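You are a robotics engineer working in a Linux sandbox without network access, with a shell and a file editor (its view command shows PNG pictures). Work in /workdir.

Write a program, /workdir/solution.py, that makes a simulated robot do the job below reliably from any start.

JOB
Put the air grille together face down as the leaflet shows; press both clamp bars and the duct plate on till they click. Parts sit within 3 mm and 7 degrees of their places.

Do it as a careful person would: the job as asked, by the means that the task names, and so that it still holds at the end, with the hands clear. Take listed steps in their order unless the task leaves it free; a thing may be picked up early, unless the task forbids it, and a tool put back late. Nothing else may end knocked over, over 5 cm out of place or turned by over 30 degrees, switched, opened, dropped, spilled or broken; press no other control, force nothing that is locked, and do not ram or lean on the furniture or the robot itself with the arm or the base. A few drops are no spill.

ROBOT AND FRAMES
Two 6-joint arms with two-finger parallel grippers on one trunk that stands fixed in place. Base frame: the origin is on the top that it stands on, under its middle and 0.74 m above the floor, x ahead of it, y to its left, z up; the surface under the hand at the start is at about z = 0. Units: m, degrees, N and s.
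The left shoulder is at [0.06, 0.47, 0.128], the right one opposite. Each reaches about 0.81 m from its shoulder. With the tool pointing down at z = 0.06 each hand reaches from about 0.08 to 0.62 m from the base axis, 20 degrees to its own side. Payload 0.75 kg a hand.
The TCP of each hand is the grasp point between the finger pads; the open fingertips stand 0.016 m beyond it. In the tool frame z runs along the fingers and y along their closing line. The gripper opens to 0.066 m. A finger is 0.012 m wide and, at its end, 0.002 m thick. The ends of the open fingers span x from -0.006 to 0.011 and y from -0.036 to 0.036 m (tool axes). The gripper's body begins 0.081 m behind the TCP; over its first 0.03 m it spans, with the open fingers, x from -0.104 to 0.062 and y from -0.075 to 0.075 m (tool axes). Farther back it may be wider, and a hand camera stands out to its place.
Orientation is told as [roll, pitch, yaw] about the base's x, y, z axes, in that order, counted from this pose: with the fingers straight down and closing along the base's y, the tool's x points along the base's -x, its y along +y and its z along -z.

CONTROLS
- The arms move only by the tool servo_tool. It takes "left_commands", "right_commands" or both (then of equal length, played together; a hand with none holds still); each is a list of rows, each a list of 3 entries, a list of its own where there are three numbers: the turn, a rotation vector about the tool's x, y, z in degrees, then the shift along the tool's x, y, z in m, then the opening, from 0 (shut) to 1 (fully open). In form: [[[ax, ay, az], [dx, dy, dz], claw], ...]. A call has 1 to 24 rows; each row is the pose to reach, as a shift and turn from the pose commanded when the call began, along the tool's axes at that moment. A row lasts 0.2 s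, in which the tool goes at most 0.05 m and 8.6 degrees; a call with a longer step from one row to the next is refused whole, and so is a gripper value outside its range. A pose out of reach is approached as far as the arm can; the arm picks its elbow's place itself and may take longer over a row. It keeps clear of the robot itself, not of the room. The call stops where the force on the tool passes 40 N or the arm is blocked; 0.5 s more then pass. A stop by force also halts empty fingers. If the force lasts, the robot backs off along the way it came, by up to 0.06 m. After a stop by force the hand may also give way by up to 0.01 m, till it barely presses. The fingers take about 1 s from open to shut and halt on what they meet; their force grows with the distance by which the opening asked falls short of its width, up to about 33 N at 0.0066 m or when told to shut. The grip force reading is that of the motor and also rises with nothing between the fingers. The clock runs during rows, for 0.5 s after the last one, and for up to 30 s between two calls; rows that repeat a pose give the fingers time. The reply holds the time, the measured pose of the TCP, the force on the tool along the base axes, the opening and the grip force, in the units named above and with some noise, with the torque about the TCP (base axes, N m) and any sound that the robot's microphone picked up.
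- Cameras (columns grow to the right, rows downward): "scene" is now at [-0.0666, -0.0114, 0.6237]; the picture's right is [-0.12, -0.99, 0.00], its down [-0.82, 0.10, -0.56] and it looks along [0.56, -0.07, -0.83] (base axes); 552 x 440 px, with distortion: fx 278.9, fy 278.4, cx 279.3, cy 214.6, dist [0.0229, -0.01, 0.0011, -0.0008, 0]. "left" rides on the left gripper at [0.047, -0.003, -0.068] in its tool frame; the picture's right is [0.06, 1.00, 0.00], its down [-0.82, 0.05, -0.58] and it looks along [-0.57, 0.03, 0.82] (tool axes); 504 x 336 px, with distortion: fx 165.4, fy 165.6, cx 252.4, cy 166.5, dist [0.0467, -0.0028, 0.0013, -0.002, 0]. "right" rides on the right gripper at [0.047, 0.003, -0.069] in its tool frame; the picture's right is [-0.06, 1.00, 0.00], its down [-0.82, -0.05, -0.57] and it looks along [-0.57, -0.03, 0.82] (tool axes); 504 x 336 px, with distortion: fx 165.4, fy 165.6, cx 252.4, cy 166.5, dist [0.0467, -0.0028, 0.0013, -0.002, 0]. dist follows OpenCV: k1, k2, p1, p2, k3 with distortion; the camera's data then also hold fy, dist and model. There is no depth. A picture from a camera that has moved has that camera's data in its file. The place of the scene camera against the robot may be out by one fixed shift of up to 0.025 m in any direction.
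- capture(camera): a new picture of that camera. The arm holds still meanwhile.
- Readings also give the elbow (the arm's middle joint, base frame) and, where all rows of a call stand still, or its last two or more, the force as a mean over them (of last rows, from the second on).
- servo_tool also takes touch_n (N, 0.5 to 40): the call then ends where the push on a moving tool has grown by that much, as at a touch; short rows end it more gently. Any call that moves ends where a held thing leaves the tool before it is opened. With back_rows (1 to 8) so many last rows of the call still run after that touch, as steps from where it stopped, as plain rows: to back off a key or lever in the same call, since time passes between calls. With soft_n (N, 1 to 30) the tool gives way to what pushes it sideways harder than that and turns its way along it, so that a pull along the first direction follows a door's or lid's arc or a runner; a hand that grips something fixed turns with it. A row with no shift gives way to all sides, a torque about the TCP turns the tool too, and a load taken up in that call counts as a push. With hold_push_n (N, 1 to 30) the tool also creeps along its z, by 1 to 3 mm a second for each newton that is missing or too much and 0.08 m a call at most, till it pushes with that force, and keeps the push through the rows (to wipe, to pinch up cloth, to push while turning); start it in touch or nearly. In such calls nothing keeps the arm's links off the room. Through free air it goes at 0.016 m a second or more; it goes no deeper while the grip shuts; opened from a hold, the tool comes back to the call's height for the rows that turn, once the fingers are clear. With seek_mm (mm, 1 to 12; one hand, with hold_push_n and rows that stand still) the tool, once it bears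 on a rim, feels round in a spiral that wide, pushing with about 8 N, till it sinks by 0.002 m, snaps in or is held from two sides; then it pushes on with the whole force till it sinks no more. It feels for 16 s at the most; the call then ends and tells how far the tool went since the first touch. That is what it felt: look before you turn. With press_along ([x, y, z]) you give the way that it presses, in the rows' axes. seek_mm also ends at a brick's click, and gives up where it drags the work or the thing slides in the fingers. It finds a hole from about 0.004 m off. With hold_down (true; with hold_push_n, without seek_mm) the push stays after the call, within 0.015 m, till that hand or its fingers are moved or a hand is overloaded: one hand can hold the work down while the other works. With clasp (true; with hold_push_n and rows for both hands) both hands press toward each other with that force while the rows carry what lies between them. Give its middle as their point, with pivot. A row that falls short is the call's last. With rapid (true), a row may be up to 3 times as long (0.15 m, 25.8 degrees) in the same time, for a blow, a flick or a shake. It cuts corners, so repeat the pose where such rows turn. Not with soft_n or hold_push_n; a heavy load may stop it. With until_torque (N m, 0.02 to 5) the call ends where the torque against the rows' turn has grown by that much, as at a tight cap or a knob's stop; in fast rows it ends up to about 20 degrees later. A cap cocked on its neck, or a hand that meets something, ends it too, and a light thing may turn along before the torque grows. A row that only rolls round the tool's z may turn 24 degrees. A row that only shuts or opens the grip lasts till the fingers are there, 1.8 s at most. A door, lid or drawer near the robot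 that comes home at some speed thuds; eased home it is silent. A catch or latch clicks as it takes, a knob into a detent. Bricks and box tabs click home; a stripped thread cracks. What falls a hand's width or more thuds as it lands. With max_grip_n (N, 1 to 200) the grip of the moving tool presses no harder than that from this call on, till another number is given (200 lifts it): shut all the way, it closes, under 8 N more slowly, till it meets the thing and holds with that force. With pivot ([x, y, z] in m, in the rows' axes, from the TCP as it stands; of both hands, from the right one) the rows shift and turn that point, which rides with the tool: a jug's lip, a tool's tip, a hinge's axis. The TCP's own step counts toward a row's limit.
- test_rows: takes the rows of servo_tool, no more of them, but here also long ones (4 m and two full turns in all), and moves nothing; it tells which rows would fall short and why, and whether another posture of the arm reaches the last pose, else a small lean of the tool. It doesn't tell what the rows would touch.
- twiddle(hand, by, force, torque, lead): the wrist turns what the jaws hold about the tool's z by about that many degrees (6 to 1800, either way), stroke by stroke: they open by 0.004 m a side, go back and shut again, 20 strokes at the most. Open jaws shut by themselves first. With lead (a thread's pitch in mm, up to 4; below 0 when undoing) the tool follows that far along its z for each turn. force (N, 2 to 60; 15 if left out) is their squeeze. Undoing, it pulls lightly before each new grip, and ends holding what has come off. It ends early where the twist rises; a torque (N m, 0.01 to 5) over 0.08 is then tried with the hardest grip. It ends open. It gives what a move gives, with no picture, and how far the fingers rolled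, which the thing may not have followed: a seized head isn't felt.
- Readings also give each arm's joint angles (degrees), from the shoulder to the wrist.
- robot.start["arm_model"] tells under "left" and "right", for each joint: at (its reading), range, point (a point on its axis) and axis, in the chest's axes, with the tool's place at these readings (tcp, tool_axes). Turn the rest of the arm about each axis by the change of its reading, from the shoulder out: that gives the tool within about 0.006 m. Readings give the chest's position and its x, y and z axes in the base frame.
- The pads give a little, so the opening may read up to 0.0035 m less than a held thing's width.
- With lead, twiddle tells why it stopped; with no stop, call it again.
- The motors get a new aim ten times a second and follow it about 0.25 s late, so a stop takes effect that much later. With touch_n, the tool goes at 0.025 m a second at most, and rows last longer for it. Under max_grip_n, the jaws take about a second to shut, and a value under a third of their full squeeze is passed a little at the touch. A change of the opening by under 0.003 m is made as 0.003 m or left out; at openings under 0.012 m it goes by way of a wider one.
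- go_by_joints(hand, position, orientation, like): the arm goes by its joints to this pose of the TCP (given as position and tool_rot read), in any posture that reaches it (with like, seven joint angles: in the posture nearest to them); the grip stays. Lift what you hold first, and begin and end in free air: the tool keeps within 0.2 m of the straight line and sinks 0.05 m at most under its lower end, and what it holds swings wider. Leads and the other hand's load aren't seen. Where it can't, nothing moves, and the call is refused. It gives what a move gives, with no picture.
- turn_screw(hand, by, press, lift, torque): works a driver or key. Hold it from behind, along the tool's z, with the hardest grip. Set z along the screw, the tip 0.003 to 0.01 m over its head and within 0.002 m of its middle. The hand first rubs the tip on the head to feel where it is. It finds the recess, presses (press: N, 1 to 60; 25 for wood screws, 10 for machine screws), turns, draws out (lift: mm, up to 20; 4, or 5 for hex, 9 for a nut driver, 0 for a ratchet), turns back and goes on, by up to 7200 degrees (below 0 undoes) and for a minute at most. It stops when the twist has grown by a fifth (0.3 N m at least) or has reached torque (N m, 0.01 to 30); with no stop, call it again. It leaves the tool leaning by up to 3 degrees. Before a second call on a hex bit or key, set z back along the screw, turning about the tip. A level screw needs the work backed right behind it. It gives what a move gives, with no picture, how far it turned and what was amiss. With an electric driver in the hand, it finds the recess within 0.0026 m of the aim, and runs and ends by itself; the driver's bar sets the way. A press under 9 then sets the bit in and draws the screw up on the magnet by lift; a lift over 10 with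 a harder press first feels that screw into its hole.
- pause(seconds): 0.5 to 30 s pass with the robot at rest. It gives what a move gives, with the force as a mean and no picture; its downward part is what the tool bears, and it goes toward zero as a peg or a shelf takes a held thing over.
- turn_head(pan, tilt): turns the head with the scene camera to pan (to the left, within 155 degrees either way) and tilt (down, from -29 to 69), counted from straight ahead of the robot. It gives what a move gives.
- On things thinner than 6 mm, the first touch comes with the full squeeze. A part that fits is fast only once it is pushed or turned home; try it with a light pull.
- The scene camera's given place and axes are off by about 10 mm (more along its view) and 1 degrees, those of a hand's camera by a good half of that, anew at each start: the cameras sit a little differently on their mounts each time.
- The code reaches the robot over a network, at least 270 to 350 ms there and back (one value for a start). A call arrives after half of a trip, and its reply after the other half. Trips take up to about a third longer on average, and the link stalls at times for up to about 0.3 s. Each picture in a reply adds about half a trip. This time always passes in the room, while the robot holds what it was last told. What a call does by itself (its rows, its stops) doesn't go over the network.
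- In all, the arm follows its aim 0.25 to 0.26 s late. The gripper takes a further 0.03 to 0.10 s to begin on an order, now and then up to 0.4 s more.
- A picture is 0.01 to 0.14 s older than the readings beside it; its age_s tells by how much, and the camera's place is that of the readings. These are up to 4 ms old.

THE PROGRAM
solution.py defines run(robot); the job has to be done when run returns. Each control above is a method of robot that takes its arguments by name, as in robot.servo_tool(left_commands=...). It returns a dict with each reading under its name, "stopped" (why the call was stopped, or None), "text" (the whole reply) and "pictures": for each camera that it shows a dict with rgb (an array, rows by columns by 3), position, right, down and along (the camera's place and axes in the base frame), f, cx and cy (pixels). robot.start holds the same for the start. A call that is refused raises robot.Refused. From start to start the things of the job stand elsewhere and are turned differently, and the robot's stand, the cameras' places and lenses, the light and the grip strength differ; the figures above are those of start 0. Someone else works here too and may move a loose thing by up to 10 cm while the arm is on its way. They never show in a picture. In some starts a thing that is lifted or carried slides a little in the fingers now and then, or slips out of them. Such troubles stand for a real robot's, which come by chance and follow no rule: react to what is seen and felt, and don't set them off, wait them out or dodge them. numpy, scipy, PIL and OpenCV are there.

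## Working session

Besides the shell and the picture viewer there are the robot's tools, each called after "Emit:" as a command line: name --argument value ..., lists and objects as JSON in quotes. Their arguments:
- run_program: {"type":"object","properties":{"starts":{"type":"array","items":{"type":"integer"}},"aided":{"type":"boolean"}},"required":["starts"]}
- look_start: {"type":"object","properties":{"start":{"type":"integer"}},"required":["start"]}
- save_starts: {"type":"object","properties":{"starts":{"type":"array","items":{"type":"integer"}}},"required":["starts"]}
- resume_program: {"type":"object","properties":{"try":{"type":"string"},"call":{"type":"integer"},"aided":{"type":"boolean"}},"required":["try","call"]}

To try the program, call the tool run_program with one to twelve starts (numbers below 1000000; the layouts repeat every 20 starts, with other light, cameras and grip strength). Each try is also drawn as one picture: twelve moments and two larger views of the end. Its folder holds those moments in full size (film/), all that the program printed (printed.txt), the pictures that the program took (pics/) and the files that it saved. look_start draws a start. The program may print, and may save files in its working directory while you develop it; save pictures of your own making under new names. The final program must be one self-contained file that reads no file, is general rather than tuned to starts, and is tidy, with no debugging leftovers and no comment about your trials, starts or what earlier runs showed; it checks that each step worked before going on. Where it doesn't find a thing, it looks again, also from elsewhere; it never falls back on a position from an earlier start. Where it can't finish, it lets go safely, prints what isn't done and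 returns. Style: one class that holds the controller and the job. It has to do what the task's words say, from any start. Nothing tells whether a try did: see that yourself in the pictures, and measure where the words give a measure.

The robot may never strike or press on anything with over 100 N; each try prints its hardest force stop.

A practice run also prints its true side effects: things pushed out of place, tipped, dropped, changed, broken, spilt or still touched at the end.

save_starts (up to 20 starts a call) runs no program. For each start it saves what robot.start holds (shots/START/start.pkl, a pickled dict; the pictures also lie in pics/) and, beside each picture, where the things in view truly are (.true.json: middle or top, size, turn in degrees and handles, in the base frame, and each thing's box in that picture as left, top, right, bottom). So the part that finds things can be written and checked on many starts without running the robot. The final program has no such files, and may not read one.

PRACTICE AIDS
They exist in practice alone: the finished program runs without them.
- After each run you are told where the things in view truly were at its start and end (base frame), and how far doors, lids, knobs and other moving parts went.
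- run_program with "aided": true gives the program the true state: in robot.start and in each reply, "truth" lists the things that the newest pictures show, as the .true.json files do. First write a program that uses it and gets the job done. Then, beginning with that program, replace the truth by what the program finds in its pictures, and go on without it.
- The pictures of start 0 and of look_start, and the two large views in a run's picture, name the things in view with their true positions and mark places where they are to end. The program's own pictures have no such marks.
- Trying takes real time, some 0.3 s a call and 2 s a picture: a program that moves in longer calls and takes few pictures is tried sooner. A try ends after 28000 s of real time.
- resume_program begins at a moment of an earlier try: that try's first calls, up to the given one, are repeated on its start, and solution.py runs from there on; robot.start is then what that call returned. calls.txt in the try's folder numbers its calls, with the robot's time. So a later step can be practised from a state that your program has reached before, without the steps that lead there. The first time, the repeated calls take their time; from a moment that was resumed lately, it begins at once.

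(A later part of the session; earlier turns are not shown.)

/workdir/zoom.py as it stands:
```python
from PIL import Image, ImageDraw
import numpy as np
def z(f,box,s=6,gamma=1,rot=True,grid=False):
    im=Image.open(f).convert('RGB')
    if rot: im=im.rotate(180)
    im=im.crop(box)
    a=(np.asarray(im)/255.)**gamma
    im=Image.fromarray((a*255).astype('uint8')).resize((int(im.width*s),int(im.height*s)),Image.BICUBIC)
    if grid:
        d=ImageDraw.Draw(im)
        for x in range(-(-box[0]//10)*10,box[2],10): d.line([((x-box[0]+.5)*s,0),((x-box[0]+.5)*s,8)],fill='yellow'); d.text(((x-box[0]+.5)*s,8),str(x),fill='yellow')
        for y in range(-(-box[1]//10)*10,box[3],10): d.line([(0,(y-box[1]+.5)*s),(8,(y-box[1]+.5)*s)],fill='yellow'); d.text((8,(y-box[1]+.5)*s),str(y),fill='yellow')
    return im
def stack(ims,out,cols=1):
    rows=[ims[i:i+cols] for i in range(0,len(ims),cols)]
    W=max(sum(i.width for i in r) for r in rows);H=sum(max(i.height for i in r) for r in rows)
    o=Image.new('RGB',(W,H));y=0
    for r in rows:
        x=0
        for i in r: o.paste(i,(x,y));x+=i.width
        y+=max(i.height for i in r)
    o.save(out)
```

```bash
cd /workdir && sed -n 861,1180p solution.py
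```

```text
                self.send(hand, still, hold_push_n=force, press_along=down)
        self.send(hand, still, hold_push_n=2, press_along=down)

    def lift_off(self, hand, height=45):
        """Rises from a press or a stop, after which the commanded pose is not known."""
        arm = self.arms[hand]
        goal = within_reach(hand, withdrawn(self.tool(hand), height))
        for _ in range(3):
            arm.aim = tool_pose(hand, joint_angles(hand, arm.read))
            if goal[2, 3] - self.tool(hand)[2, 3] > 15:
                self.glide(hand, goal)
        self.take_hold(hand)

    def park(self, hand):
        if norm(self.tool(hand)[:3, 3] - PARKING[hand][:3, 3]) > 30:
            self.travel(hand, PARKING[hand], 160)

    # ------------------------------------------------------------ seeing

    def look(self, camera):
        view = make_view(self.robot.capture(camera=camera)['pictures'][camera])
        if camera in SIDE:
            arm = self.arms[camera]
            view.camera = self.tool(camera) @ arm.mount
            hide_fingers(view, self.tool(camera), arm.width + (1 if arm.held else 0))
        else:
            view.camera[:3, 3] += self.scene_shift
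        return view

    def overview(self):
        """A picture of the whole work place, with both arms out of the way."""
        for hand in SIDE:
            self.park(hand)
        return self.look('scene')

    def hover(self, hand, T, stand):
        """Looks down on a place."""
        back, aside, height, turn, lean = stand
        yaw = heading(hand, T[:3, 3])
        position = apply(flat(*T[:2, 3], 0, yaw), (-back, aside, height))
        position[:2] *= max(TRUNK_ROOM / norm(position[:2]), 1)
        self.park(OTHER[hand])
        self.arms[hand].opening = OPEN
        self.travel(hand, within_reach(hand, hand_at(position, yaw + turn, lean)))
        return self.look(hand)

    def look_all_round(self, T):
        hand = self.free_hand(T)
        return [self.hover(hand, T, stand) for stand in ALL_ROUND]

    def watch(self, hand):
        self.arms[hand].opening = OPEN
        self.travel(hand, self.lookout(hand), 150)
        self.sight_frame(self.look(hand), 15, 4)

    def sight(self, views, thing, reach, turn, slack=LEVEL, least=0.5, heights=(0,)):
        """Finds a thing near where it was last seen and notes its pose; False if it is not there."""
        others = bodies([self.frame] + [arm.held for arm in self.arms.values()], without=thing)
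        fits = search(views, thing.kind, thing.pose, reach, turn, slack, others, 2 if reach < 30 else 10, heights)
        for fit in fits:
            if fit.score > least * self.strictness:
                thing.pose = fit.pose
                return True
        return False

    def sight_frame(self, view, reach=9, turn=2, least=0.45):
        self.frame.pose = level(self.frame.pose)
        expect(self.sight([view], self.frame, reach, turn, least=least), 'the frame is not where it was')

    def known(self):
        return [self.frame] + [part for part in self.loose if not part.strayed]

    def spot(self, view, kind):
        """Where things of a kind seem to lie in the scene camera's picture, the likeliest first."""
        fits = search([view], kind, flat(350, 0, kind.floor), 400, 180, SPOTTED, tries=12 if kind.slim else 6)
        fits = [fit for fit in fits if TRUNK_ROOM < norm(fit.pose[:2, 3]) < 750 and fit.pose[0, 3] > 40]
        return [new_thing(kind, level(fit.pose, kind.floor)) for fit in fits if fit.score > 0.85 * fits[0].score]

    def calibrate(self, hand, thing):
        """Learns the offsets of the joint readings from looks at a thing that lies level; False if it is not seen."""
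        for stand, reach in zip(LEFT_AND_RIGHT, (55, 35)):
            thing.pose = level(thing.pose, thing.kind.floor)
            if not self.sight([self.hover(hand, thing.pose, stand)], thing, reach, 9, ROUGH):
                return False
            in_tool = inv(self.tool(hand)) @ thing.pose
            self.sightings.append((hand, thing, joint_angles(hand, self.arms[hand].read), in_tool))
            for side, offsets in joint_offsets(self.sightings).items():
                self.arms[side].offsets = offsets
            thing.pose = level(self.tool(hand) @ in_tool, thing.kind.floor)
        return True

    def calibrate_on(self, hand, kind, overview):
        """Finds a thing in an overview, or else in new ones with the head turned, and calibrates an arm on it."""
        pan, tilt = self.robot.start['head pan, tilt']
        for turn in (None, 12, -12, 0):
            if turn is not None:
                self.note(self.robot.turn_head(pan=pan + turn, tilt=tilt))
                overview = self.overview()
            for thing in self.spot(overview, kind)[:2]:
                thing.spotted = thing.pose
                if self.calibrate(hand, thing):
                    return thing

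    def get_bearings(self):
        """Finds the frame and the parts, and learns the errors of both arms and of the scene camera."""
        overview = self.overview()
        self.frame = self.calibrate_on('right', FRAME, overview)
        expect(self.frame, 'the frame is not to be found')
        shift = (self.frame.pose - self.frame.spotted)[:3, 3]
        self.scene_shift += shift
        overview.camera[:3, 3] += shift
        cassette = self.calibrate_on('right', CASSETTE, overview)
        if not self.calibrate('left', self.frame):
            self.frame = self.calibrate_on('left', FRAME, self.overview()) or self.frame
        rack = self.calibrate_on('left', RACK, overview)
        slats = [new_thing(SLAT, rack.pose @ flat(0, 28 * k)) for k in range(-3, 4) if rack]
        self.loose = sorted(slats, key=lambda slat: slat.pose[0, 3]) + [cassette] * bool(cassette)
        for kind, count in ((BAR, 2), (PLATE, 1), (SHUTTER, 1)):
            self.loose += self.spot(overview, kind)[:count]

    def find_frame(self):
        """Looks for the frame anew, in case it was moved. If it does not show, a fallen part may be covering it."""
        hand = self.free_hand(self.frame.pose)
        self.frame.pose = level(self.frame.pose, 0)
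        for stand in (ABOVE, *ALL_ROUND):
            if self.sight([self.hover(hand, self.frame.pose, stand)], self.frame, 120, 45):
                break
        self.park(hand)

    def hunt(self, part):
        """Looks from three sides for a part that has strayed; False if it is not near."""
        around = level(part.pose, 0)
        views = self.look_all_round(around)
        self.sight(views, self.frame, 9, 2)
        for view in views:
            explain(view, bodies(self.known()))
        seated = [self.frame.pose @ other.seat for other in self.fitted if other.kind.name == part.kind.name]
        forms = (SLAT, FLAT_SLAT) if part.kind.name == SLAT.name else (BAR if part.kind.slim else part.kind,)
        tilts = [(0, 0), (0, -12), (0, 12)] + [(-12, 0), (12, 0)] * (not part.kind.slim)
        slack, heights = FALLEN_BAR if BAR in forms else FALLEN, (1, *range(10, part.kind.mouth + 3, 12))
        found = [(fit, kind) for kind in forms for fit in
                 search(views, kind, around, 120, 180, slack, bodies([self.frame]), 8, heights, tilts)
                 if fit.score > (0.42 if kind.slim else 0.35) * self.strictness
                 and (kind.name != SLAT.name or np.median(tints(views, kind, fit.pose, PALENESS)) > 0.08)
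                 and all(gap(kind, fit.pose, T) > 10 or fit.pose[2, 3] > T[2, 3] + 8 for T in seated)]
        if not found:
            return False
        fit, kind = max(found, key=lambda pair: pair[0].score)
        part.kind, part.pose, part.strayed, part.tidy = kind, fit.pose, False, False
        return True

    def measure(self, hand, afresh=False):
        """How far the held part is from its seat. A part that hides the frame is watched by the other hand."""
        part = self.arms[hand].held
        if part.kind in (CASSETTE, PLATE):
            views = [self.look(OTHER[hand])]
            expect(self.sight(views, self.frame, 6, 2, SLID, 0.25), 'the frame is not where it was')
            expect(self.sight(views, part, 15, 6 if afresh else 2, (10, 10, 6, 3, 3, 5), least=0.45)
                   or self.sight(views, part, 25, 15, TILTED, 0.45, (0, -8)), f'the {part.kind.name} has slid')
        else:
            view = self.look(hand)
            # The lower the hand, the more of the frame is hidden behind its own wall.
            self.sight_frame(view, 12 if afresh else 5, least=np.interp(part.pose[2, 3], (20, 62), (0.25, 0.45)))
            self.sight_held(view, part, afresh)
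        part.in_hand = inv(self.tool(hand)) @ part.pose
        return self.off_seat(part)

    def sight_held(self, view, part, afresh):
        """Finds how a part really lies in the fingers of the hand that looks; `afresh` if it may have slid far."""
        if part.kind.slim:
            turn = facing_away(part)
            part.pose = follow_ends(view, part.kind, part.pose @ turn, afresh) @ turn
            return
        pads = pose(part.kind.pinch)
        slides = [(0, 0, 0)] + afresh * list(product((0, -5, 5), (0, -5), (0, -10, 10)))
        fits = [refine([view], part.kind.shape, part.pose @ pads @ pose((x, 0, z), (0, pitch, 0)) @ inv(pads),
                       (3 if afresh else 1, 1, 2, 2, 3, 3), bodies([self.frame]),
                       reaches=(8, 5, 3, 2) if afresh else (4, 3, 2)) for x, z, pitch in slides]
        fit = max(fits, key=lambda fit: fit.score - norm(unpose(inv(part.pose) @ fit.pose)) / 200)
        expect(fit.score > 0.35, f'the {part.kind.name} has slid')
        part.pose = fit.pose

    def off_seat(self, part):
        return unpose(inv(self.frame.pose @ part.seat) @ part.pose)

    # ------------------------------------------------------------ planning

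    def free_hand(self, T):
        """The empty hand that is nearer to a place."""
        hand = side_of(T)
        return OTHER[hand] if self.arms[hand].held else hand

    def strain(self, hand, T, other=None):
        """How awkward a pose is for an arm; infinite if it is out of reach."""
        if not self.reachable(hand, T):
            return np.inf
        return 0.4 * max(stretch(hand, T) - 560, 0) + 0.07 * abs(joint_angles(hand, T)[5]) + crowding(T, other)

    def plan(self, hand, thing, goals, other=None):
        """The best grip on a thing (tool in its frame) for taking it to one of the goals; None if there is none."""
        obstacles = bodies([body for body in self.known() if norm((body.pose - thing.pose)[:3, 3]) < 250], thing)
        options = []
        for lean, grip in grips(thing.kind):
            cost = lean + self.strain(hand, raised(thing.pose @ grip, 25))
            if cost < np.inf:
                cost += min(self.strain(hand, goal @ grip, other) for goal in goals)
                cost += 10 * buried(obstacles, apply(thing.pose @ grip, hand_points(thing.kind.wide)))
                options.append((cost, grip))
        cost, grip = min(options, key=lambda option: option[0], default=(np.inf, None))
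        return grip if cost < np.inf else None

    def mouths(self, frame, kind, seat):
        """The poses of a part just over its seat, each way round that it may lie there."""
        over = raised(frame @ seat, kind.mouth + 10 - seat[2, 3])
        return [over @ flat(yaw=yaw) for yaw in range(0, 360, kind.period)]

    def watcher(self, hand, kind):
        return self.lookout(OTHER[hand]) if kind in (CASSETTE, PLATE) else None

    def plan_pick(self, part, seat):
        """The hand that is to take a part, and its grip; if need be, one that cannot reach the seat as yet."""
        near = side_of(part.pose)
        seats = self.mouths(self.frame.pose, part.kind, seat)
        choices = [(near, seats), (OTHER[near], seats), (near, [part.pose])]
        for hand, goals in [('right', [part.pose]), ('left', [part.pose])] if part.kind is FLAT_SLAT else choices:
            grip = self.plan(hand, part, goals, self.watcher(hand, part.kind))
            if grip is not None:
                return hand, grip
        return None, None

    def lookout(self, hand):
        """The pose from which a hand's camera sees the frame over a corner."""
        centre = self.frame.pose[:3, 3]
        yaw = heading(hand, centre)
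        yaw += np.clip(wrap(yaw_of(self.frame.pose) + 45 - yaw, 90), -25, 25)
        return hand_at(apply(flat(*centre[:2], 0, yaw), (-165, 0, 175)), yaw, 40)

    def seats_in_reach(self, frame, spare):
        """Whether all seats still to fill could be reached, with some length of arm to `spare`."""
        return all(any(self.reachable('right' if kind in (CASSETTE, PLATE) else 'left', mouth @ grip, spare)
                       for mouth in self.mouths(frame, kind, seat)[:1] for _, grip in grips(kind)[::-1])
                   for kind, seat in STEPS[len(self.fitted):])

    # ------------------------------------------------------------ handling

    def grasp(self, hand, thing, grip, slack, margin=6):
        """Comes down on a thing, looking once more from close by, and shuts the fingers on it."""
        arm, kind = self.arms[hand], thing.kind
        clear = flat(z=kind.top - kind.pinch[2] + margin)
        # Fingers that took in a neighbour too, or landed on one, may get past it with less of an opening.
        wide = kind.thick + 6 if kind.slim and thing.tries % 2 else kind.wide
        arm.opening = wide if kind.slim else max(wide, 40)
        self.travel(hand, thing.pose @ clear @ grip, min(self.tool(hand)[2, 3] - 10, 120))
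        expect(self.sight([self.look(hand)], thing, 6, 2, slack, 0.45), f'the {kind.name} is not where it was')
        arm.opening = wide
        self.steady(hand, thing.pose @ clear @ grip, 1.5)
        thing.tries += 1
        if kind is FLAT_SLAT:
            self.glide(hand, thing.pose @ grip, 4)
        else:
            self.steady(hand, thing.pose @ grip, 1)
        seen = inv(self.tool(hand)) @ thing.pose
        self.grip(hand, 0)
        if kind in (BAR, FLAT_SLAT) and abs(arm.width - kind.rolled.thick) < abs(arm.width - kind.thick):
            thing.kind = kind.rolled
        if abs(arm.width - thing.kind.thick) > 1.4:
            thing.kind = kind
            self.grip(hand, wide)
            raise RuntimeError(f'the fingers missed the {kind.name}')
        # Shutting centres the thing between the pads and turns it parallel to them.
        tips = pose((3, 0, 16))
        miss = unpose(inv(tips) @ seen @ grip @ tips)
        thing.in_hand = tips @ pose(miss[:3] * (1, 0, 1), miss[3:] * (0, 1, 0)) @ inv(grip @ tips)
        thing.home = thing.pose
        arm.held = thing

    def release(self, hand):
        arm = self.arms[hand]
        kind, arm.held = arm.held.kind, None
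        self.grip(hand, kind.loose)

    def shift_frame(self, in_reach):
        """Slides the frame as little as is needed to make `in_reach(frame pose, spare length)` hold."""
        start = level(self.frame.pose)
        if in_reach(start, 0 if self.fitted else 6):
            return
        corners = list(product((-105, 105), (-105, 105), (0,)))

        def bother(T):
            """The boards lie close by on both sides, so going sideways counts for more."""
            before, after = apply(start, corners)[:, 1], apply(T, corners)[:, 1]
            return gap(FRAME, start, T) + 3 * max(after.max() - before.max(), before.min() - after.min(), 0)

        goals = sorted((flat(x, y) @ start @ flat(yaw=yaw) for x, y, yaw in
                        product(range(-100, 1, 10), range(-90, 91, 10), range(-25, 26, 5))), key=bother)
        goal = next((T for T in goals if in_reach(T, 12)), None)
        expect(goal is not None, 'the frame is out of reach')
        hand = self.free_hand(start)
        self.sight_frame(self.hover(hand, start, CLOSE_ABOVE))
        grip = self.plan(hand, self.frame, [raised(goal, 25)])
        expect(grip is not None, 'the frame is out of reach')
        self.grasp(hand, self.frame, grip, LEVEL)
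        try:
            self.glide(hand, level(goal, self.frame.pose[2, 3]) @ inv(self.frame.in_hand), 5)
        finally:
            self.release(hand)
        self.rise(hand, 45)
        self.sight_frame(self.hover(hand, goal, CLOSE_ABOVE), 15, 5)

    def approach(self, part, seat):
        """Brings a hand over a part and tells whether it is there."""
        hand, grip = self.plan_pick(part, seat)
        if not hand:
            return False
        racked = part.kind is SLAT and part.tidy
        self.park(OTHER[hand])
        self.arms[hand].opening = SLAT.wide if racked else OPEN
        self.travel(hand, within_reach(hand, part.pose @ grip @ pose((0, 0, -60))))
        return self.sight([self.look(hand)], part, 12 if racked else 20, 90 if part.kind is SHUTTER else 8,
                          LEVEL if part.kind.slim else TILTED, 0.7 if part.kind.slim and part.tidy else 0.5,
```

```bash
cd /workdir && sed -n '1181,$p' solution.py
```

```text
                          (0, -8) if part.tidy else (0,))

    def leads(self, kind):
        """The known loose parts of a kind and, when they are used up, the places where one might be."""
        yield from sorted((part for part in self.loose if part.kind.name == kind.name), key=lambda p: p.tries // 3)
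        overview = self.overview()
        explain(overview, bodies(self.known()))
        likely = [thing.pose for form in ((FLAT_SLAT, SLAT) if kind is SLAT else (kind,))
                  for thing in self.spot(overview, form)[:2]]
        for T in likely + [self.frame.pose] + SEARCH_PLACES:
            self.loose.append(new_thing(kind, T, strayed=True))
            yield self.loose[-1]

    def find(self, kind, seat):
        """A loose part of this kind, with a hand over it."""
        for part in self.leads(kind):
            for _ in range(3):
                if part.strayed and not self.hunt(part):
                    break
                if self.approach(part, seat):
                    return part
                part.strayed = True
            self.loose.remove(part)
        raise RuntimeError(f'no {kind.name} is to be found')

    def pick(self, kind, seat):
        """Finds a part and lifts it."""
        self.shift_frame(self.seats_in_reach)
        part = self.find(kind, seat)
        if part.kind.slim and part.tidy:
            part.pose = level(part.pose)
        # Should the grip fail, the part is looked for anew.
        part.strayed = True
        hand, grip = self.plan_pick(part, seat)
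        expect(hand, f'the {kind.name} is out of reach')
        self.park(OTHER[hand])
        self.grasp(hand, part, grip, LEVEL if part.kind.slim else TILTED, 6 if part.tidy else 14)
        self.loose.remove(part)
        self.rise(hand, 30)
        return hand

    def hand_over(self, giver):
        """Passes a slat or bar to the other hand, which takes it a quarter turn further round."""
        taker, part = OTHER[giver], self.arms[giver].held
        kind, side = part.kind.rolled, SIDE[giver]
        middle = part.in_hand @ facing_away(part) @ flat(z=part.kind.top / 2)
        self.park(taker)
        self.travel(giver, pose(MEETING, (-45 * side, 0, 0)) @ inv(middle), MEETING[2])
        quarter_turn = pose(turn=(90 * side, 0, 0)) @ flat(0, 0, -kind.top / 2, 180)
        turned = new_thing(kind, self.tool(giver) @ middle @ quarter_turn)
        turned.tidy = False
        grip = tips_at(kind.pinch, 0, 20)
        self.arms[taker].opening = OPEN
        self.travel(taker, turned.pose @ flat(z=70) @ grip, 0)
        views = []
        for aside in (-50 * np.sign(turned.pose[2, 1]), 0):
            self.glide(taker, turned.pose @ flat(0, aside, 45) @ grip)
            views.append(self.look(taker))
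        fits = search(views, kind, turned.pose, 15, 9, PINCHED, heights=(0, -7, 7))
        expect(fits and fits[0].score > 0.45, f'the {kind.name} is not seen in the other hand')
        turned.pose = fits[0].pose
        self.arms[giver].held = None
        try:
            self.grasp(taker, turned, grip, LEVEL)
        finally:
            self.arms[giver].held = part
        turned.home = part.home
        self.release(giver)
        self.rise(giver, 60)
        self.park(giver)
        return taker

    def above(self, part, height):
        """The tool's pose for holding a part over its seat with its underside at a height."""
        return self.frame.pose @ raised(part.seat, height - part.seat[2, 3]) @ inv(part.in_hand)

    def bring_over(self, hand, seat):
        """Carries the held part to its seat, the way round that suits the arm best."""
        part = self.arms[hand].held
        kind, grip = part.kind, inv(part.in_hand)
        self.shift_frame(lambda frame, spare: any(self.reachable(hand, mouth @ grip, spare - 6)
                                                  for mouth in self.mouths(frame, kind, seat)))
        strains = [self.strain(hand, within_reach(hand, mouth @ grip), self.watcher(hand, kind))
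                   + stretch(hand, mouth @ grip) - stretch(hand, within_reach(hand, mouth @ grip))
                   for mouth in self.mouths(self.frame.pose, kind, seat)]
        part.seat = seat @ flat(yaw=kind.period * np.argmin(strains))
        if kind in (CASSETTE, PLATE):
            self.watch(OTHER[hand])
        else:
            self.park(OTHER[hand])
        # Held a little ahead, a long part leaves the near rim in view and shows its own near end well.
        first = self.above(part, kind.mouth + 18) @ pose((0 if kind in (CASSETTE, PLATE) else -12, 0, 0))
        self.travel(hand, within_reach(hand, first), max(first[2, 3] + 35, min(self.tool(hand)[2, 3], 170)))
        self.measure(hand, afresh=True)

    def line_up(self, hand, part):
        for _ in range(4):
            self.steady(hand, self.above(part, part.kind.mouth + (4 if part.tidy else 7)))
            miss = self.measure(hand)
            if abs(miss[:2]).max() < 0.9 and abs(miss[5]) < (2 if part.kind is SHUTTER else 0.6):
                return
        expect(abs(miss[:2]).max() < 3, f'the {part.kind.name} cannot be brought over its seat')

    def dip(self, hand, part):
        """Lowers a slat or bar until it is seen below the rim. Gives the way it tips if an end catches, else 0."""
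        before = part.in_hand
        for depth in (7, 12, 17):
            self.glide(hand, self.above(part, part.kind.mouth - depth), 4)
            height = self.measure(hand)[2] + part.seat[2, 3]
            tipped = unpose(inv(before) @ part.in_hand)[4]
            if abs(tipped) > 1.6:
                return np.sign(tipped)
            if height < part.kind.mouth - 6:
                break
        return 0

    def enter(self, hand, part):
        """Works a slat or bar past the rim, moving it away from an end that catches there."""
        # The far end tips the part more readily, so it is the better side to err on.
        part.in_hand = part.in_hand @ flat(0.5 * np.sign(part.in_hand[0, 0]))
        for _ in range(4):
            self.line_up(hand, part)
            way = self.dip(hand, part)
            if not way:
                return
            self.rise(hand, 14)
            part.in_hand = part.in_hand @ flat(-2 * way)
        raise RuntimeError(f'the {part.kind.name} catches on the rim')

    def lower_in(self, hand, seat):
        """Lines the held part up over its seat and lowers it in."""
        part = self.arms[hand].held
        kind = part.kind
        self.bring_over(hand, seat)
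        if kind.slim:
            self.enter(hand, part)
        else:
            self.line_up(hand, part)
            self.glide(hand, self.above(part, kind.mouth - 3), 4)
        if kind is SLAT:
            self.steady(hand, self.above(part, 19))
        self.clicked = False
        self.glide(hand, self.above(part, seat[2, 3] + (kind in (BAR, PLATE))), 5)
        miss = self.measure(hand)
        # A slat that has sunk in the fingers seems higher than it is; it only has to be down between the teeth.
        leeway = 10 if kind is SLAT else 4.5 if part.tidy else 7
        expect(self.clicked or miss[2] < leeway and abs(miss[3:5]).max() < 5, f'the {kind.name} did not go in')

    def leave(self, hand):
        """Lets go of the part in its seat."""
        self.placed = self.arms[hand].held
        self.release(hand)

    def press_home(self, hand):
        """Presses the held part and lets go of it if it clicks. A bar is first gripped near its middle."""
        part = self.arms[hand].held
        if part.kind is BAR and not self.clicked:
            self.grip(hand, BAR.loose)
            seated = self.frame.pose @ raised(part.seat, 1)
            tools = [seated @ facing_away(part) @ tips_at(BETWEEN_SLATS, 0, lean) for lean in range(10, 36, 5)]
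            self.steady(hand, min(tools, key=lambda T: max(stretch(hand, T), LONGEST - 15)), 0.8)
            part.in_hand = inv(self.tool(hand)) @ seated
            self.grip(hand, 0)
        try:
            self.press(hand)
        finally:
            if self.clicked:
                self.leave(hand)
        self.lift_off(hand)
        return self.clicked

    def place(self, kind, seat):
        """Takes a part, turns it the right way up, and leaves it in its seat. Gives the hand that did so."""
        hand = next((hand for hand, arm in self.arms.items() if arm.held), None) or self.pick(kind, seat)
        if self.arms[hand].held.kind is not kind:
            hand = self.hand_over(hand)
        if kind not in (BAR, PLATE):
            self.lower_in(hand, seat)
            self.leave(hand)
            self.rise(hand, 45)
            return hand
        for presses in range(4):
            # A bar that goes into its seat and will not click is upside down.
            if kind is BAR and presses == 2:
                hand = self.hand_over(self.hand_over(hand))
            self.lower_in(hand, seat)
            if self.press_home(hand):
                return hand
            expect(not self.placed, f'the {kind.name} came loose again')
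        raise RuntimeError(f'the {kind.name} did not click')

    def confirm(self, views):
        """Whether the part just placed is seen in its seat; if so, it counts as part of the frame from now on."""
        part, work = self.placed, assembled(self.fitted + [self.placed])
        fits = search(views, work, level(self.frame.pose), 9, 2, LEVEL)
        if not fits or fits[0].score < 0.45 * self.strictness:
            return False
        self.frame.pose = fits[0].pose
        part.pose = self.frame.pose @ part.seat
        slack = (0.7, 0.7, 1, 1, 0.7, 0.5) if part.kind.slim else (3, 3, 3, 3, 3, 5)
        if not self.sight(views, part, 1, 0, slack) or (abs(self.off_seat(part)) > (3, 3, 4, 5, 5, 6)).any():
            return False
        self.fitted.append(part)
        self.frame.kind, self.placed = work, None
        return True

    def fit(self, kind, seat):
        """Puts a part into its seat and checks it, from all round if the first look leaves doubt."""
        if not self.placed:
            hand = self.place(kind, seat)
            self.arms[hand].opening = OPEN
            self.glide(hand, within_reach(hand, self.tool(hand) @ pose((-10, 0, 0))))
            if self.confirm([self.look(hand)]):
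                return
            self.find_frame()
        if kind in (BAR, PLATE) and not self.clicked or not self.confirm(self.look_all_round(self.frame.pose)):
            self.loose.insert(0, new_thing(kind, self.frame.pose @ seat, strayed=True))
            self.placed = None
            raise RuntimeError(f'the {kind.name} is not in its seat')

    def put_back(self, hand):
        """Sets the held part down where it was taken from."""
        part = self.arms[hand].held
        goal = part.home @ inv(part.in_hand)
        self.park(OTHER[hand])
        self.travel(hand, within_reach(hand, raised(goal, 25)), goal[2, 3] + part.kind.mouth + 45)
        self.steady(hand, within_reach(hand, raised(goal, 12)))
        self.glide(hand, within_reach(hand, goal), 5)
        self.loose.insert(0, new_thing(part.kind, part.pose, strayed=True))
        self.release(hand)
        self.rise(hand, 45)

    def free_hands(self, let_go):
        """Gets both hands into the open and notes where a part fell; puts a held part back if told to `let_go`."""
        for hand, arm in self.arms.items():
            slipped = f'({hand} hand): the held thing left' in self.reply['text']
            if arm.held and (slipped or arm.width < arm.held.kind.thick - 1.2):
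                self.loose.insert(0, new_thing(arm.held.kind, arm.held.pose, strayed=True))
                arm.held = None
        for hand, arm in sorted(self.arms.items(), key=lambda item: item[1].held is not None):
            if self.tool(hand)[2, 3] < 200:
                self.lift_off(hand, 50)
            else:
                self.take_hold(hand)
            if arm.held and let_go:
                self.put_back(hand)

    def persist(self, step, attempts):
        """Carries out a step, getting clear and starting it anew after each mishap; False if it never works."""
        for attempt in range(attempts):
            # In poor light even a true fit scores low, so a little less is asked each time.
            self.strictness = 1 - 0.025 * attempt
            try:
                if attempt:
                    self.free_hands(let_go=attempt % 2 == 0)
                    if self.frame:
                        self.find_frame()
                step()
                return True
            except (RuntimeError, ValueError, self.robot.Refused) as trouble:
                print(trouble)
        return False

    def stand_clear(self):
        self.free_hands(let_go=True)
        for hand in SIDE:
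            self.park(hand)

    def run(self):
        self.persist(self.stand_clear, 2)
        if self.persist(self.get_bearings, 3):
            for kind, seat in STEPS:
                if not self.persist(partial(self.fit, kind, seat), 10):
                    break
        self.persist(self.stand_clear, 3)
        missing = [kind.name for kind, _ in STEPS[len(self.fitted):]]
        print('Not fitted: ' + ', '.join(missing) if missing else 'The grille is assembled.')


def run(robot):
    GrilleJob(robot).run()
```

Emit:
run_program --starts '[400,401,402,403,404,405,406,407,408,409]'

```text
start 400: the program ran to its end; ended at 861 s after 403 calls; force stops 0; side effects: none; picture: runs/036_start400/film.png
truly, at the start (base frame, m): grille frame middle [0.335, 0.02, 0.022], turned -84.0 degrees; grille slat middle [0.225, 0.27, 0.019], turned -90.0 degrees; grille slat middle [0.253, 0.27, 0.019], turned -90.0 degrees; grille slat middle [0.281, 0.27, 0.019], turned -90.0 degrees; grille slat middle [0.309, 0.27, 0.019], turned -90.0 degrees; grille slat middle [0.337, 0.27, 0.019], turned -90.0 degrees; grille slat middle [0.365, 0.27, 0.019], turned -90.0 degrees; grille slat middle [0.393, 0.27, 0.019], turned -90.0 degrees; filter cassette middle [0.237, -0.291, 0.021], turned 123.0 degrees; draught shutter middle [0.537, 0.302, 0.028], turned -70.0 degrees; clamp bar middle [0.427, 0.27, 0.014], turned 0.0 degrees; clamp bar middle [0.459, 0.27, 0.014], turned 0.0 degrees; duct plate middle [0.485, -0.225, 0.032], turned -90.0 degrees; grille slat board middle [0.38, 0.27, 0.009], turned -90.0 degrees; grille filter board middle [0.39, -0.225, 0.005], turned -90.0 degrees; air grille leaflet middle [0.676, 0.02, 0.133], turned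 -90.0 degrees
truly, at the end (base frame, m): grille frame middle [0.34, 0.015, 0.022], turned -85.0 degrees; draught shutter middle [0.339, 0.016, 0.079], turned -84.0 degrees; duct plate middle [0.34, 0.015, 0.059], turned -175.0 degrees; grille slat board middle [0.38, 0.27, 0.009], turned -90.0 degrees; grille filter board middle [0.39, -0.225, 0.005], turned -90.0 degrees
stopped in row 6 (left hand): the held thing left the tool; the commanded pose is now the measured one
The grille is assembled.

start 401: the program ran to its end; ended at 1091 s after 503 calls; force stops 0; side effects: none; picture: runs/036_start401/film.png
truly, at the start (base frame, m): grille frame middle [0.37, 0.02, 0.022], turned 2.0 degrees; grille slat middle [0.219, 0.288, 0.019], turned -95.0 degrees; grille slat middle [0.247, 0.285, 0.019], turned -95.0 degrees; grille slat middle [0.275, 0.283, 0.019], turned -95.0 degrees; grille slat middle [0.303, 0.28, 0.019], turned -95.0 degrees; grille slat middle [0.331, 0.278, 0.019], turned -95.0 degrees; grille slat middle [0.359, 0.276, 0.019], turned -95.0 degrees; grille slat middle [0.387, 0.273, 0.019], turned -95.0 degrees; filter cassette middle [0.25, -0.293, 0.021], turned -179.0 degrees; draught shutter middle [0.523, 0.301, 0.028], turned 2.0 degrees; clamp bar middle [0.42, 0.27, 0.014], turned -5.0 degrees; clamp bar middle [0.468, 0.136, 0.005], turned -95.0 degrees; duct plate middle [0.485, -0.225, 0.032], turned -90.0 degrees; grille slat board middle [0.374, 0.274, 0.009], turned -95.0 degrees; grille filter board middle [0.39, -0.225, 0.005], turned -90.0 degrees; air grille leaflet middle [0.676, 0.02, 0.133], turned -90.0 degrees
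truly, at the end (base frame, m): grille frame middle [0.381, 0.008, 0.022], turned 4.0 degrees; draught shutter middle [0.38, 0.008, 0.079], turned 3.0 degrees; duct plate middle [0.381, 0.008, 0.059], turned -176.0 degrees; grille slat board middle [0.372, 0.274, 0.009], turned -95.0 degrees; grille filter board middle [0.39, -0.225, 0.005], turned -90.0 degrees
The grille is assembled.

start 402: the program ran to its end; ended at 806 s after 386 calls; force stops 0; side effects: none; picture: runs/036_start402/film.png
truly, at the start (base frame, m): grille frame middle [0.29, 0.009, 0.022], turned -78.0 degrees; grille slat middle [0.168, 0.27, 0.019], turned -86.0 degrees; grille slat middle [0.196, 0.272, 0.019], turned -86.0 degrees; grille slat middle [0.224, 0.274, 0.019], turned -86.0 degrees; grille slat middle [0.252, 0.276, 0.019], turned -86.0 degrees; grille slat middle [0.28, 0.277, 0.019], turned -86.0 degrees; grille slat middle [0.308, 0.279, 0.019], turned -86.0 degrees; grille slat middle [0.336, 0.281, 0.019], turned -86.0 degrees; filter cassette middle [0.247, -0.25, 0.021], turned -89.0 degrees; draught shutter middle [0.46, 0.288, 0.028], turned -86.0 degrees; clamp bar middle [0.37, 0.283, 0.014], turned 4.0 degrees; clamp bar middle [0.402, 0.285, 0.014], turned 4.0 degrees; duct plate middle [0.442, -0.247, 0.032], turned -89.0 degrees; grille filter board middle [0.347, -0.249, 0.005], turned -89.0 degrees; grille slat board middle [0.323, 0.28, 0.009], turned -86.0 degrees; air grille leaflet middle [0.628, 0.002, 0.133], turned -89.0 degrees
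truly, at the end (base frame, m): grille frame middle [0.293, 0.008, 0.022], turned -76.0 degrees; draught shutter middle [0.292, 0.009, 0.079], turned -75.0 degrees; duct plate middle [0.293, 0.008, 0.059], turned -76.0 degrees; grille slat board middle [0.323, 0.28, 0.009], turned -86.0 degrees; grille filter board middle [0.347, -0.249, 0.005], turned -89.0 degrees
The grille is assembled.

start 403: the program ran to its end; ended at 3207 s after 840 calls; force stops 0; side effects: none; picture: runs/036_start403/film.png
truly, at the start (base frame, m): grille frame middle [0.295, 0.017, 0.022], turned 2.0 degrees; grille slat middle [0.225, 0.27, 0.019], turned -90.0 degrees; grille slat middle [0.253, 0.27, 0.019], turned -90.0 degrees; grille slat middle [0.281, 0.27, 0.019], turned -90.0 degrees; grille slat middle [0.309, 0.27, 0.019], turned -90.0 degrees; grille slat middle [0.337, 0.27, 0.019], turned -90.0 degrees; grille slat middle [0.365, 0.27, 0.019], turned -90.0 degrees; grille slat middle [0.393, 0.27, 0.019], turned -90.0 degrees; filter cassette middle [0.227, -0.236, 0.021], turned -75.0 degrees; draught shutter middle [0.569, 0.324, 0.026], turned 94.0 degrees; clamp bar middle [0.427, 0.27, 0.014], turned 0.0 degrees; clamp bar middle [0.459, 0.27, 0.014], turned 0.0 degrees; duct plate middle [0.487, -0.222, 0.032], turned -90.0 degrees; grille filter board middle [0.392, -0.221, 0.005], turned -90.0 degrees; grille slat board middle [0.38, 0.27, 0.009], turned -90.0 degrees; air grille leaflet middle [0.679, 0.023, 0.133], turned -90.0 degrees
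truly, at the end (base frame, m): grille frame middle [0.299, 0.014, 0.022], turned 2.0 degrees; filter cassette middle [0.299, 0.014, 0.046], turned -88.0 degrees; draught shutter middle [0.657, 0.331, 0.019], turned 98.0 degrees; duct plate middle [0.299, 0.014, 0.059], turned -88.0 degrees; grille slat board middle [0.38, 0.27, 0.009], turned -90.0 degrees; grille filter board middle [0.392, -0.221, 0.005], turned -90.0 degrees
no draught shutter is to be found
no draught shutter is to be found
no draught shutter is to be found
no draught shutter is to be found
the fingers missed the draught shutter
the fingers missed the draught shutter
the fingers missed the draught shutter
the fingers missed the draught shutter
the fingers missed the draught shutter
the fingers missed the draught shutter
Not fitted: draught shutter

start 404: the program ran to its end; ended at 945 s after 413 calls; force stops 0; side effects: none; picture: runs/036_start404/film.png
truly, at the start (base frame, m): grille frame middle [0.292, -0.018, 0.022], turned -83.0 degrees; grille slat middle [0.166, 0.238, 0.019], turned -89.0 degrees; grille slat middle [0.194, 0.239, 0.019], turned -89.0 degrees; grille slat middle [0.222, 0.239, 0.019], turned -89.0 degrees; grille slat middle [0.25, 0.239, 0.019], turned -89.0 degrees; grille slat middle [0.278, 0.24, 0.019], turned -89.0 degrees; grille slat middle [0.306, 0.24, 0.019], turned -89.0 degrees; grille slat middle [0.334, 0.24, 0.019], turned -89.0 degrees; filter cassette middle [0.198, -0.26, 0.021], turned -23.0 degrees; draught shutter middle [0.481, 0.264, 0.028], turned -170.0 degrees; clamp bar middle [0.368, 0.241, 0.014], turned 1.0 degrees; clamp bar middle [0.4, 0.241, 0.014], turned 1.0 degrees; duct plate middle [0.435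, -0.275, 0.032], turned -90.0 degrees; grille slat board middle [0.321, 0.24, 0.009], turned -89.0 degrees; air grille leaflet middle [0.626, -0.03, 0.133], turned -90.0 degrees; grille filter board middle [0.34, -0.275, 0.005], turned -90.0 degrees
truly, at the end (base frame, m): grille frame middle [0.296, -0.023, 0.022], turned -83.0 degrees; draught shutter middle [0.295, -0.023, 0.079], turned 98.0 degrees; duct plate middle [0.296, -0.023, 0.059], turned -83.0 degrees; grille filter board middle [0.34, -0.275, 0.005], turned -90.0 degrees; grille slat board middle [0.32, 0.24, 0.009], turned -89.0 degrees
stopped in row 6 (left hand): the held thing left the tool; the commanded pose is now the measured one
stopped in row 5 (left hand): the held thing left the tool; the commanded pose is now the measured one
The grille is assembled.

start 405: the program ran to its end; ended at 834 s after 399 calls; force stops 0; side effects: none; picture: runs/036_start405/film.png
truly, at the start (base frame, m): grille frame middle [0.285, -0.029, 0.022], turned -90.0 degrees; grille slat middle [0.171, 0.216, 0.019], turned -89.0 degrees; grille slat middle [0.199, 0.217, 0.019], turned -89.0 degrees; grille slat middle [0.227, 0.217, 0.019], turned -89.0 degrees; grille slat middle [0.255, 0.218, 0.019], turned -89.0 degrees; grille slat middle [0.283, 0.219, 0.019], turned -89.0 degrees; grille slat middle [0.311, 0.22, 0.019], turned -89.0 degrees; grille slat middle [0.339, 0.22, 0.019], turned -89.0 degrees; filter cassette middle [0.24, -0.275, 0.021], turned -90.0 degrees; draught shutter middle [0.469, 0.32, 0.028], turned 67.0 degrees; clamp bar middle [0.372, 0.221, 0.014], turned 1.0 degrees; clamp bar middle [0.404, 0.222, 0.014], turned 1.0 degrees; duct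 plate middle [0.435, -0.275, 0.032], turned -90.0 degrees; grille slat board middle [0.326, 0.22, 0.009], turned -89.0 degrees; grille filter board middle [0.34, -0.275, 0.005], turned -90.0 degrees; air grille leaflet middle [0.626, -0.03, 0.133], turned -90.0 degrees
truly, at the end (base frame, m): grille frame middle [0.291, -0.036, 0.022], turned -90.0 degrees; draught shutter middle [0.291, -0.037, 0.079], turned -89.0 degrees; duct plate middle [0.291, -0.036, 0.059], turned -90.0 degrees; grille filter board middle [0.34, -0.275, 0.005], turned -90.0 degrees; grille slat board middle [0.325, 0.22, 0.009], turned -88.0 degrees
The grille is assembled.

start 406: the program ran to its end; ended at 1596 s after 621 calls; force stops 0; side effects: none; picture: runs/036_start406/film.png
truly, at the start (base frame, m): grille frame middle [0.38, -0.033, 0.022], turned -170.0 degrees; grille slat middle [0.22, 0.218, 0.019], turned -88.0 degrees; grille slat middle [0.248, 0.219, 0.019], turned -88.0 degrees; grille slat middle [0.276, 0.22, 0.019], turned -88.0 degrees; grille slat middle [0.304, 0.221, 0.019], turned -88.0 degrees; grille slat middle [0.332, 0.221, 0.019], turned -88.0 degrees; grille slat middle [0.36, 0.222, 0.019], turned -88.0 degrees; grille slat middle [0.388, 0.223, 0.019], turned -88.0 degrees; filter cassette middle [0.227, -0.291, 0.021], turned 175.0 degrees; draught shutter middle [0.56, 0.296, 0.027], turned 132.0 degrees; clamp bar middle [0.422, 0.224, 0.014], turned 2.0 degrees; clamp bar middle [0.454, 0.225, 0.014], turned 2.0 degrees; duct plate middle [0.485, -0.275, 0.032], turned -90.0 degrees; grille slat board middle [0.375, 0.223, 0.009], turned -88.0 degrees; grille filter board middle [0.39, -0.275, 0.005],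 turned -90.0 degrees; air grille leaflet middle [0.676, -0.03, 0.133], turned -90.0 degrees
truly, at the end (base frame, m): grille frame middle [0.383, -0.031, 0.022], turned 168.0 degrees; draught shutter middle [0.384, -0.031, 0.079], turned 165.0 degrees; duct plate middle [0.383, -0.031, 0.059], turned -102.0 degrees; grille filter board middle [0.39, -0.275, 0.005], turned -90.0 degrees; grille slat board middle [0.375, 0.223, 0.009], turned -88.0 degrees
stopped in row 5 (left hand): the held thing left the tool; the commanded pose is now the measured one
the slat is not where it was
the slat did not go in
the slat did not go in
The grille is assembled.

start 407: the program ran to its end; ended at 739 s after 343 calls; force stops 0; side effects: none; picture: runs/036_start407/film.png
truly, at the start (base frame, m): grille frame middle [0.312, 0.051, 0.022], turned -100.0 degrees; grille slat middle [0.225, 0.32, 0.019], turned -90.0 degrees; grille slat middle [0.253, 0.32, 0.019], turned -90.0 degrees; grille slat middle [0.281, 0.32, 0.019], turned -90.0 degrees; grille slat middle [0.309, 0.32, 0.019], turned -90.0 degrees; grille slat middle [0.337, 0.32, 0.019], turned -90.0 degrees; grille slat middle [0.365, 0.32, 0.019], turned -90.0 degrees; grille slat middle [0.393, 0.32, 0.019], turned -90.0 degrees; filter cassette middle [0.269, -0.188, 0.021], turned -100.0 degrees; draught shutter middle [0.571, 0.345, 0.026], turned 129.0 degrees; clamp bar middle [0.427, 0.32, 0.014], turned 0.0 degrees; clamp bar middle [0.459, 0.32, 0.014], turned 0.0 degrees; duct plate middle [0.494, -0.206, 0.032], turned -89.0 degrees; grille filter board middle [0.399, -0.208, 0.005], turned -89.0 degrees; grille slat board middle [0.38, 0.32, 0.009], turned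 -90.0 degrees; air grille leaflet middle [0.681, 0.042, 0.133], turned -89.0 degrees
truly, at the end (base frame, m): grille frame middle [0.317, 0.041, 0.022], turned -100.0 degrees; draught shutter middle [0.317, 0.042, 0.079], turned 80.0 degrees; duct plate middle [0.317, 0.041, 0.059], turned -10.0 degrees; grille slat board middle [0.38, 0.32, 0.009], turned -90.0 degrees; grille filter board middle [0.399, -0.208, 0.005], turned -89.0 degrees
The grille is assembled.

start 408: the program ran to its end; ended at 776 s after 358 calls; force stops 0; side effects: none; picture: runs/036_start408/film.png
truly, at the start (base frame, m): grille frame middle [0.288, -0.016, 0.022], turned 88.0 degrees; grille slat middle [0.167, 0.275, 0.019], turned -97.0 degrees; grille slat middle [0.195, 0.271, 0.019], turned -97.0 degrees; grille slat middle [0.223, 0.268, 0.019], turned -97.0 degrees; grille slat middle [0.251, 0.264, 0.019], turned -97.0 degrees; grille slat middle [0.278, 0.261, 0.019], turned -97.0 degrees; grille slat middle [0.306, 0.257, 0.019], turned -97.0 degrees; grille slat middle [0.334, 0.254, 0.019], turned -97.0 degrees; filter cassette middle [0.19, -0.254, 0.021], turned -75.0 degrees; draught shutter middle [0.504, 0.282, 0.028], turned 100.0 degrees; clamp bar middle [0.368, 0.25, 0.014], turned -7.0 degrees; clamp bar middle [0.427, 0.312, 0.014], turned -12.0 degrees; duct plate middle [0.435, -0.275, 0.032], turned -90.0 degrees; grille slat board middle [0.321, 0.255, 0.009], turned -97.0 degrees; grille filter board middle [0.34, -0.275, 0.005], turned -90.0 degrees; air grille leaflet middle [0.626, -0.03, 0.133], turned -90.0 degrees
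truly, at the end (base frame, m): grille frame middle [0.294, -0.021, 0.022], turned 87.0 degrees; draught shutter middle [0.294, -0.022, 0.079], turned 88.0 degrees; duct plate middle [0.294, -0.021, 0.059], turned -93.0 degrees; grille filter board middle [0.34, -0.275, 0.005], turned -90.0 degrees; grille slat board middle [0.322, 0.255, 0.009], turned -97.0 degrees
The grille is assembled.

start 409: the program ran to its end; ended at 776 s after 351 calls; force stops 0; side effects: none; picture: runs/036_start409/film.png
truly, at the start (base frame, m): grille frame middle [0.217, 0.023, 0.022], turned -91.0 degrees; grille slat middle [0.113, 0.258, 0.019], turned -85.0 degrees; grille slat middle [0.141, 0.261, 0.019], turned -85.0 degrees; grille slat middle [0.169, 0.263, 0.019], turned -85.0 degrees; grille slat middle [0.197, 0.265, 0.019], turned -85.0 degrees; grille slat middle [0.225, 0.268, 0.019], turned -85.0 degrees; grille slat middle [0.253, 0.27, 0.019], turned -85.0 degrees; grille slat middle [0.281, 0.272, 0.019], turned -85.0 degrees; filter cassette middle [0.14, -0.187, 0.021], turned 171.0 degrees; draught shutter middle [0.429, 0.351, 0.028], turned -89.0 degrees; clamp bar middle [0.315, 0.275, 0.014], turned 5.0 degrees; clamp bar middle [0.422, 0.2, 0.014], turned 161.0 degrees; duct plate middle [0.356, -0.321, 0.032], turned -96.0 degrees; grille slat board middle [0.268, 0.271, 0.009], turned -85.0 degrees; grille filter board middle [0.29, -0.225, 0.005], turned -90.0 degrees; air grille leaflet middle [0.576, 0.02, 0.133], turned -90.0 degrees
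truly, at the end (base frame, m): grille frame middle [0.219, 0.021, 0.022], turned -91.0 degrees; draught shutter middle [0.22, 0.021, 0.079], turned -91.0 degrees; duct plate middle [0.219, 0.021, 0.059], turned -91.0 degrees; grille slat board middle [0.268, 0.271, 0.009], turned -85.0 degrees; grille filter board middle [0.29, -0.225, 0.005], turned -90.0 degrees
The grille is assembled.
```

View /workdir/runs/036_start403/film.png

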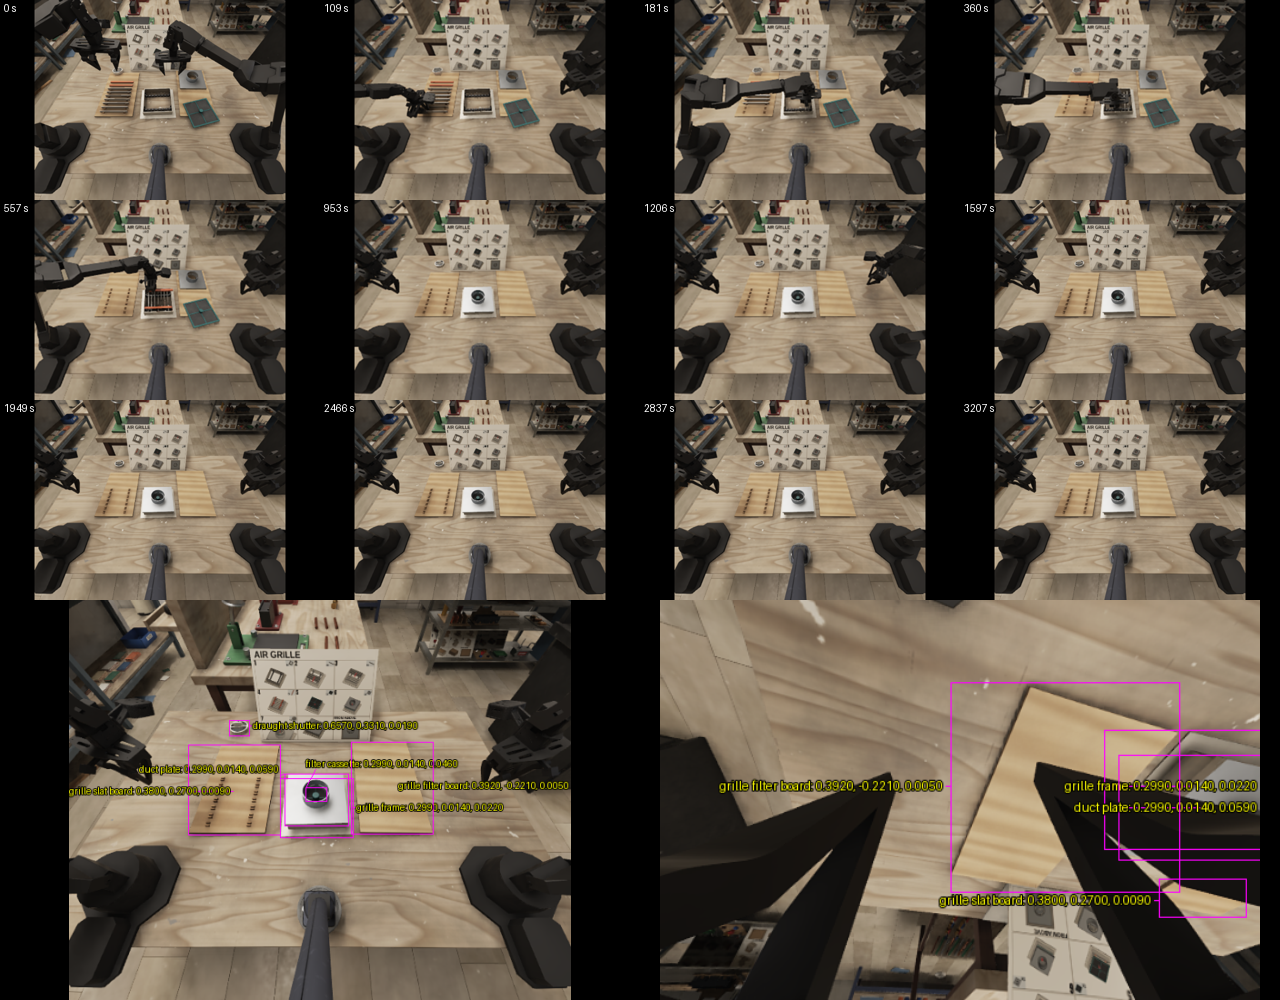

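```bash
cd /workdir; ls runs/036_start403 | head; ls runs/036_start403/pics | wc -l; cat seq.py; sed -n '330,420p' runs/036_start403/calls.txt | cut -c1-200
```

```text
calls.txt
film
film.png
pics
printed.txt
solution.py
588
import glob,os,sys
from PIL import Image,ImageDraw
from zoom import stack
# seq.py RUN "indices" cols scale crop: a production run's own pictures
d='runs/'+sys.argv[1];s=float(sys.argv[4]);crop=eval(sys.argv[5])
caps=[l.split() for l in open(d+'/calls.txt') if 'capture' in l]
fs=sorted(glob.glob(d+'/pics/*.png'))[3:]
print(''.join(os.path.basename(f).split('_')[1][0] for f in fs))
ims=[]
for i in eval(sys.argv[2]):
    if i>=len(fs): continue
    im=Image.open(fs[i]).convert('RGB').crop(crop);im=im.resize((int(im.width*s),int(im.height*s)),Image.BICUBIC).point(lambda v:255*(v/255)**.75)
    ImageDraw.Draw(im).text((2,2),f'{i} #{caps[i][0]} {caps[i][1]}s '+os.path.basename(fs[i]),fill=(255,255,0));ims.append(im)
stack(ims,'v/a.png',int(sys.argv[3]))
330 712.7 s servo_tool
331 714.5 s servo_tool
332 716.1 s servo_tool
333 717.8 s servo_tool
334 718.2 s capture
335 723.0 s servo_tool
336 724.6 s servo_tool
337 725.0 s capture
338 731.5 s servo_tool
339 734.8 s servo_tool
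340 738.1 s servo_tool
341 741.4 s servo_tool
342 744.6 s servo_tool
343 747.9 s servo_tool
344 749.6 s servo_tool
345 751.7 s servo_tool
346 752.8 s go_by_joints
347 754.5 s servo_tool
348 754.9 s capture
349 762.5 s servo_tool
350 767.8 s servo_tool
351 768.1 s capture
352 771.2 s servo_tool
353 771.6 s capture
354 775.3 s servo_tool
355 775.7 s capture
356 779.4 s servo_tool
357 779.7 s capture
358 801.5 s servo_tool
359 801.8 s capture
360 805.3 s servo_tool
361 805.7 s capture
362 809.4 s servo_tool
363 809.8 s capture
364 831.8 s servo_tool
365 832.2 s capture
366 840.4 s servo_tool
367 840.7 s capture
368 844.2 s servo_tool
369 844.5 s capture
370 848.2 s servo_tool
371 848.5 s capture
372 880.3 s servo_tool
373 880.7 s capture
374 884.4 s servo_tool
375 884.7 s capture
376 888.4 s servo_tool
377 888.8 s capture
378 917.1 s servo_tool
379 917.5 s capture
380 921.0 s servo_tool
381 921.4 s capture
382 925.0 s servo_tool
383 925.4 s capture
384 952.7 s servo_tool
385 956.8 s servo_tool
386 957.3 s capture
387 961.0 s servo_tool
388 961.4 s capture
389 965.0 s servo_tool
390 965.4 s capture
391 995.3 s servo_tool
392 995.7 s capture
393 999.3 s servo_tool
394 999.7 s capture
395 1003.4 s servo_tool
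396 1003.8 s capture
397 1030.2 s servo_tool
398 1034.5 s servo_tool
399 1034.8 s capture
400 1038.3 s servo_tool
401 1038.6 s capture
402 1042.3 s servo_tool
403 1042.7 s capture
404 1069.8 s servo_tool
405 1070.1 s capture
406 1073.8 s servo_tool
407 1074.1 s capture
408 1077.8 s servo_tool
409 1078.2 s capture
410 1100.7 s servo_tool
411 1101.1 s capture
412 1106.7 s servo_tool
413 1107.2 s capture
414 1110.8 s servo_tool
415 1111.2 s capture
416 1114.8 s servo_tool
417 1115.2 s capture
418 1140.0 s servo_tool
419 1143.1 s servo_tool
420 1143.5 s capture
```

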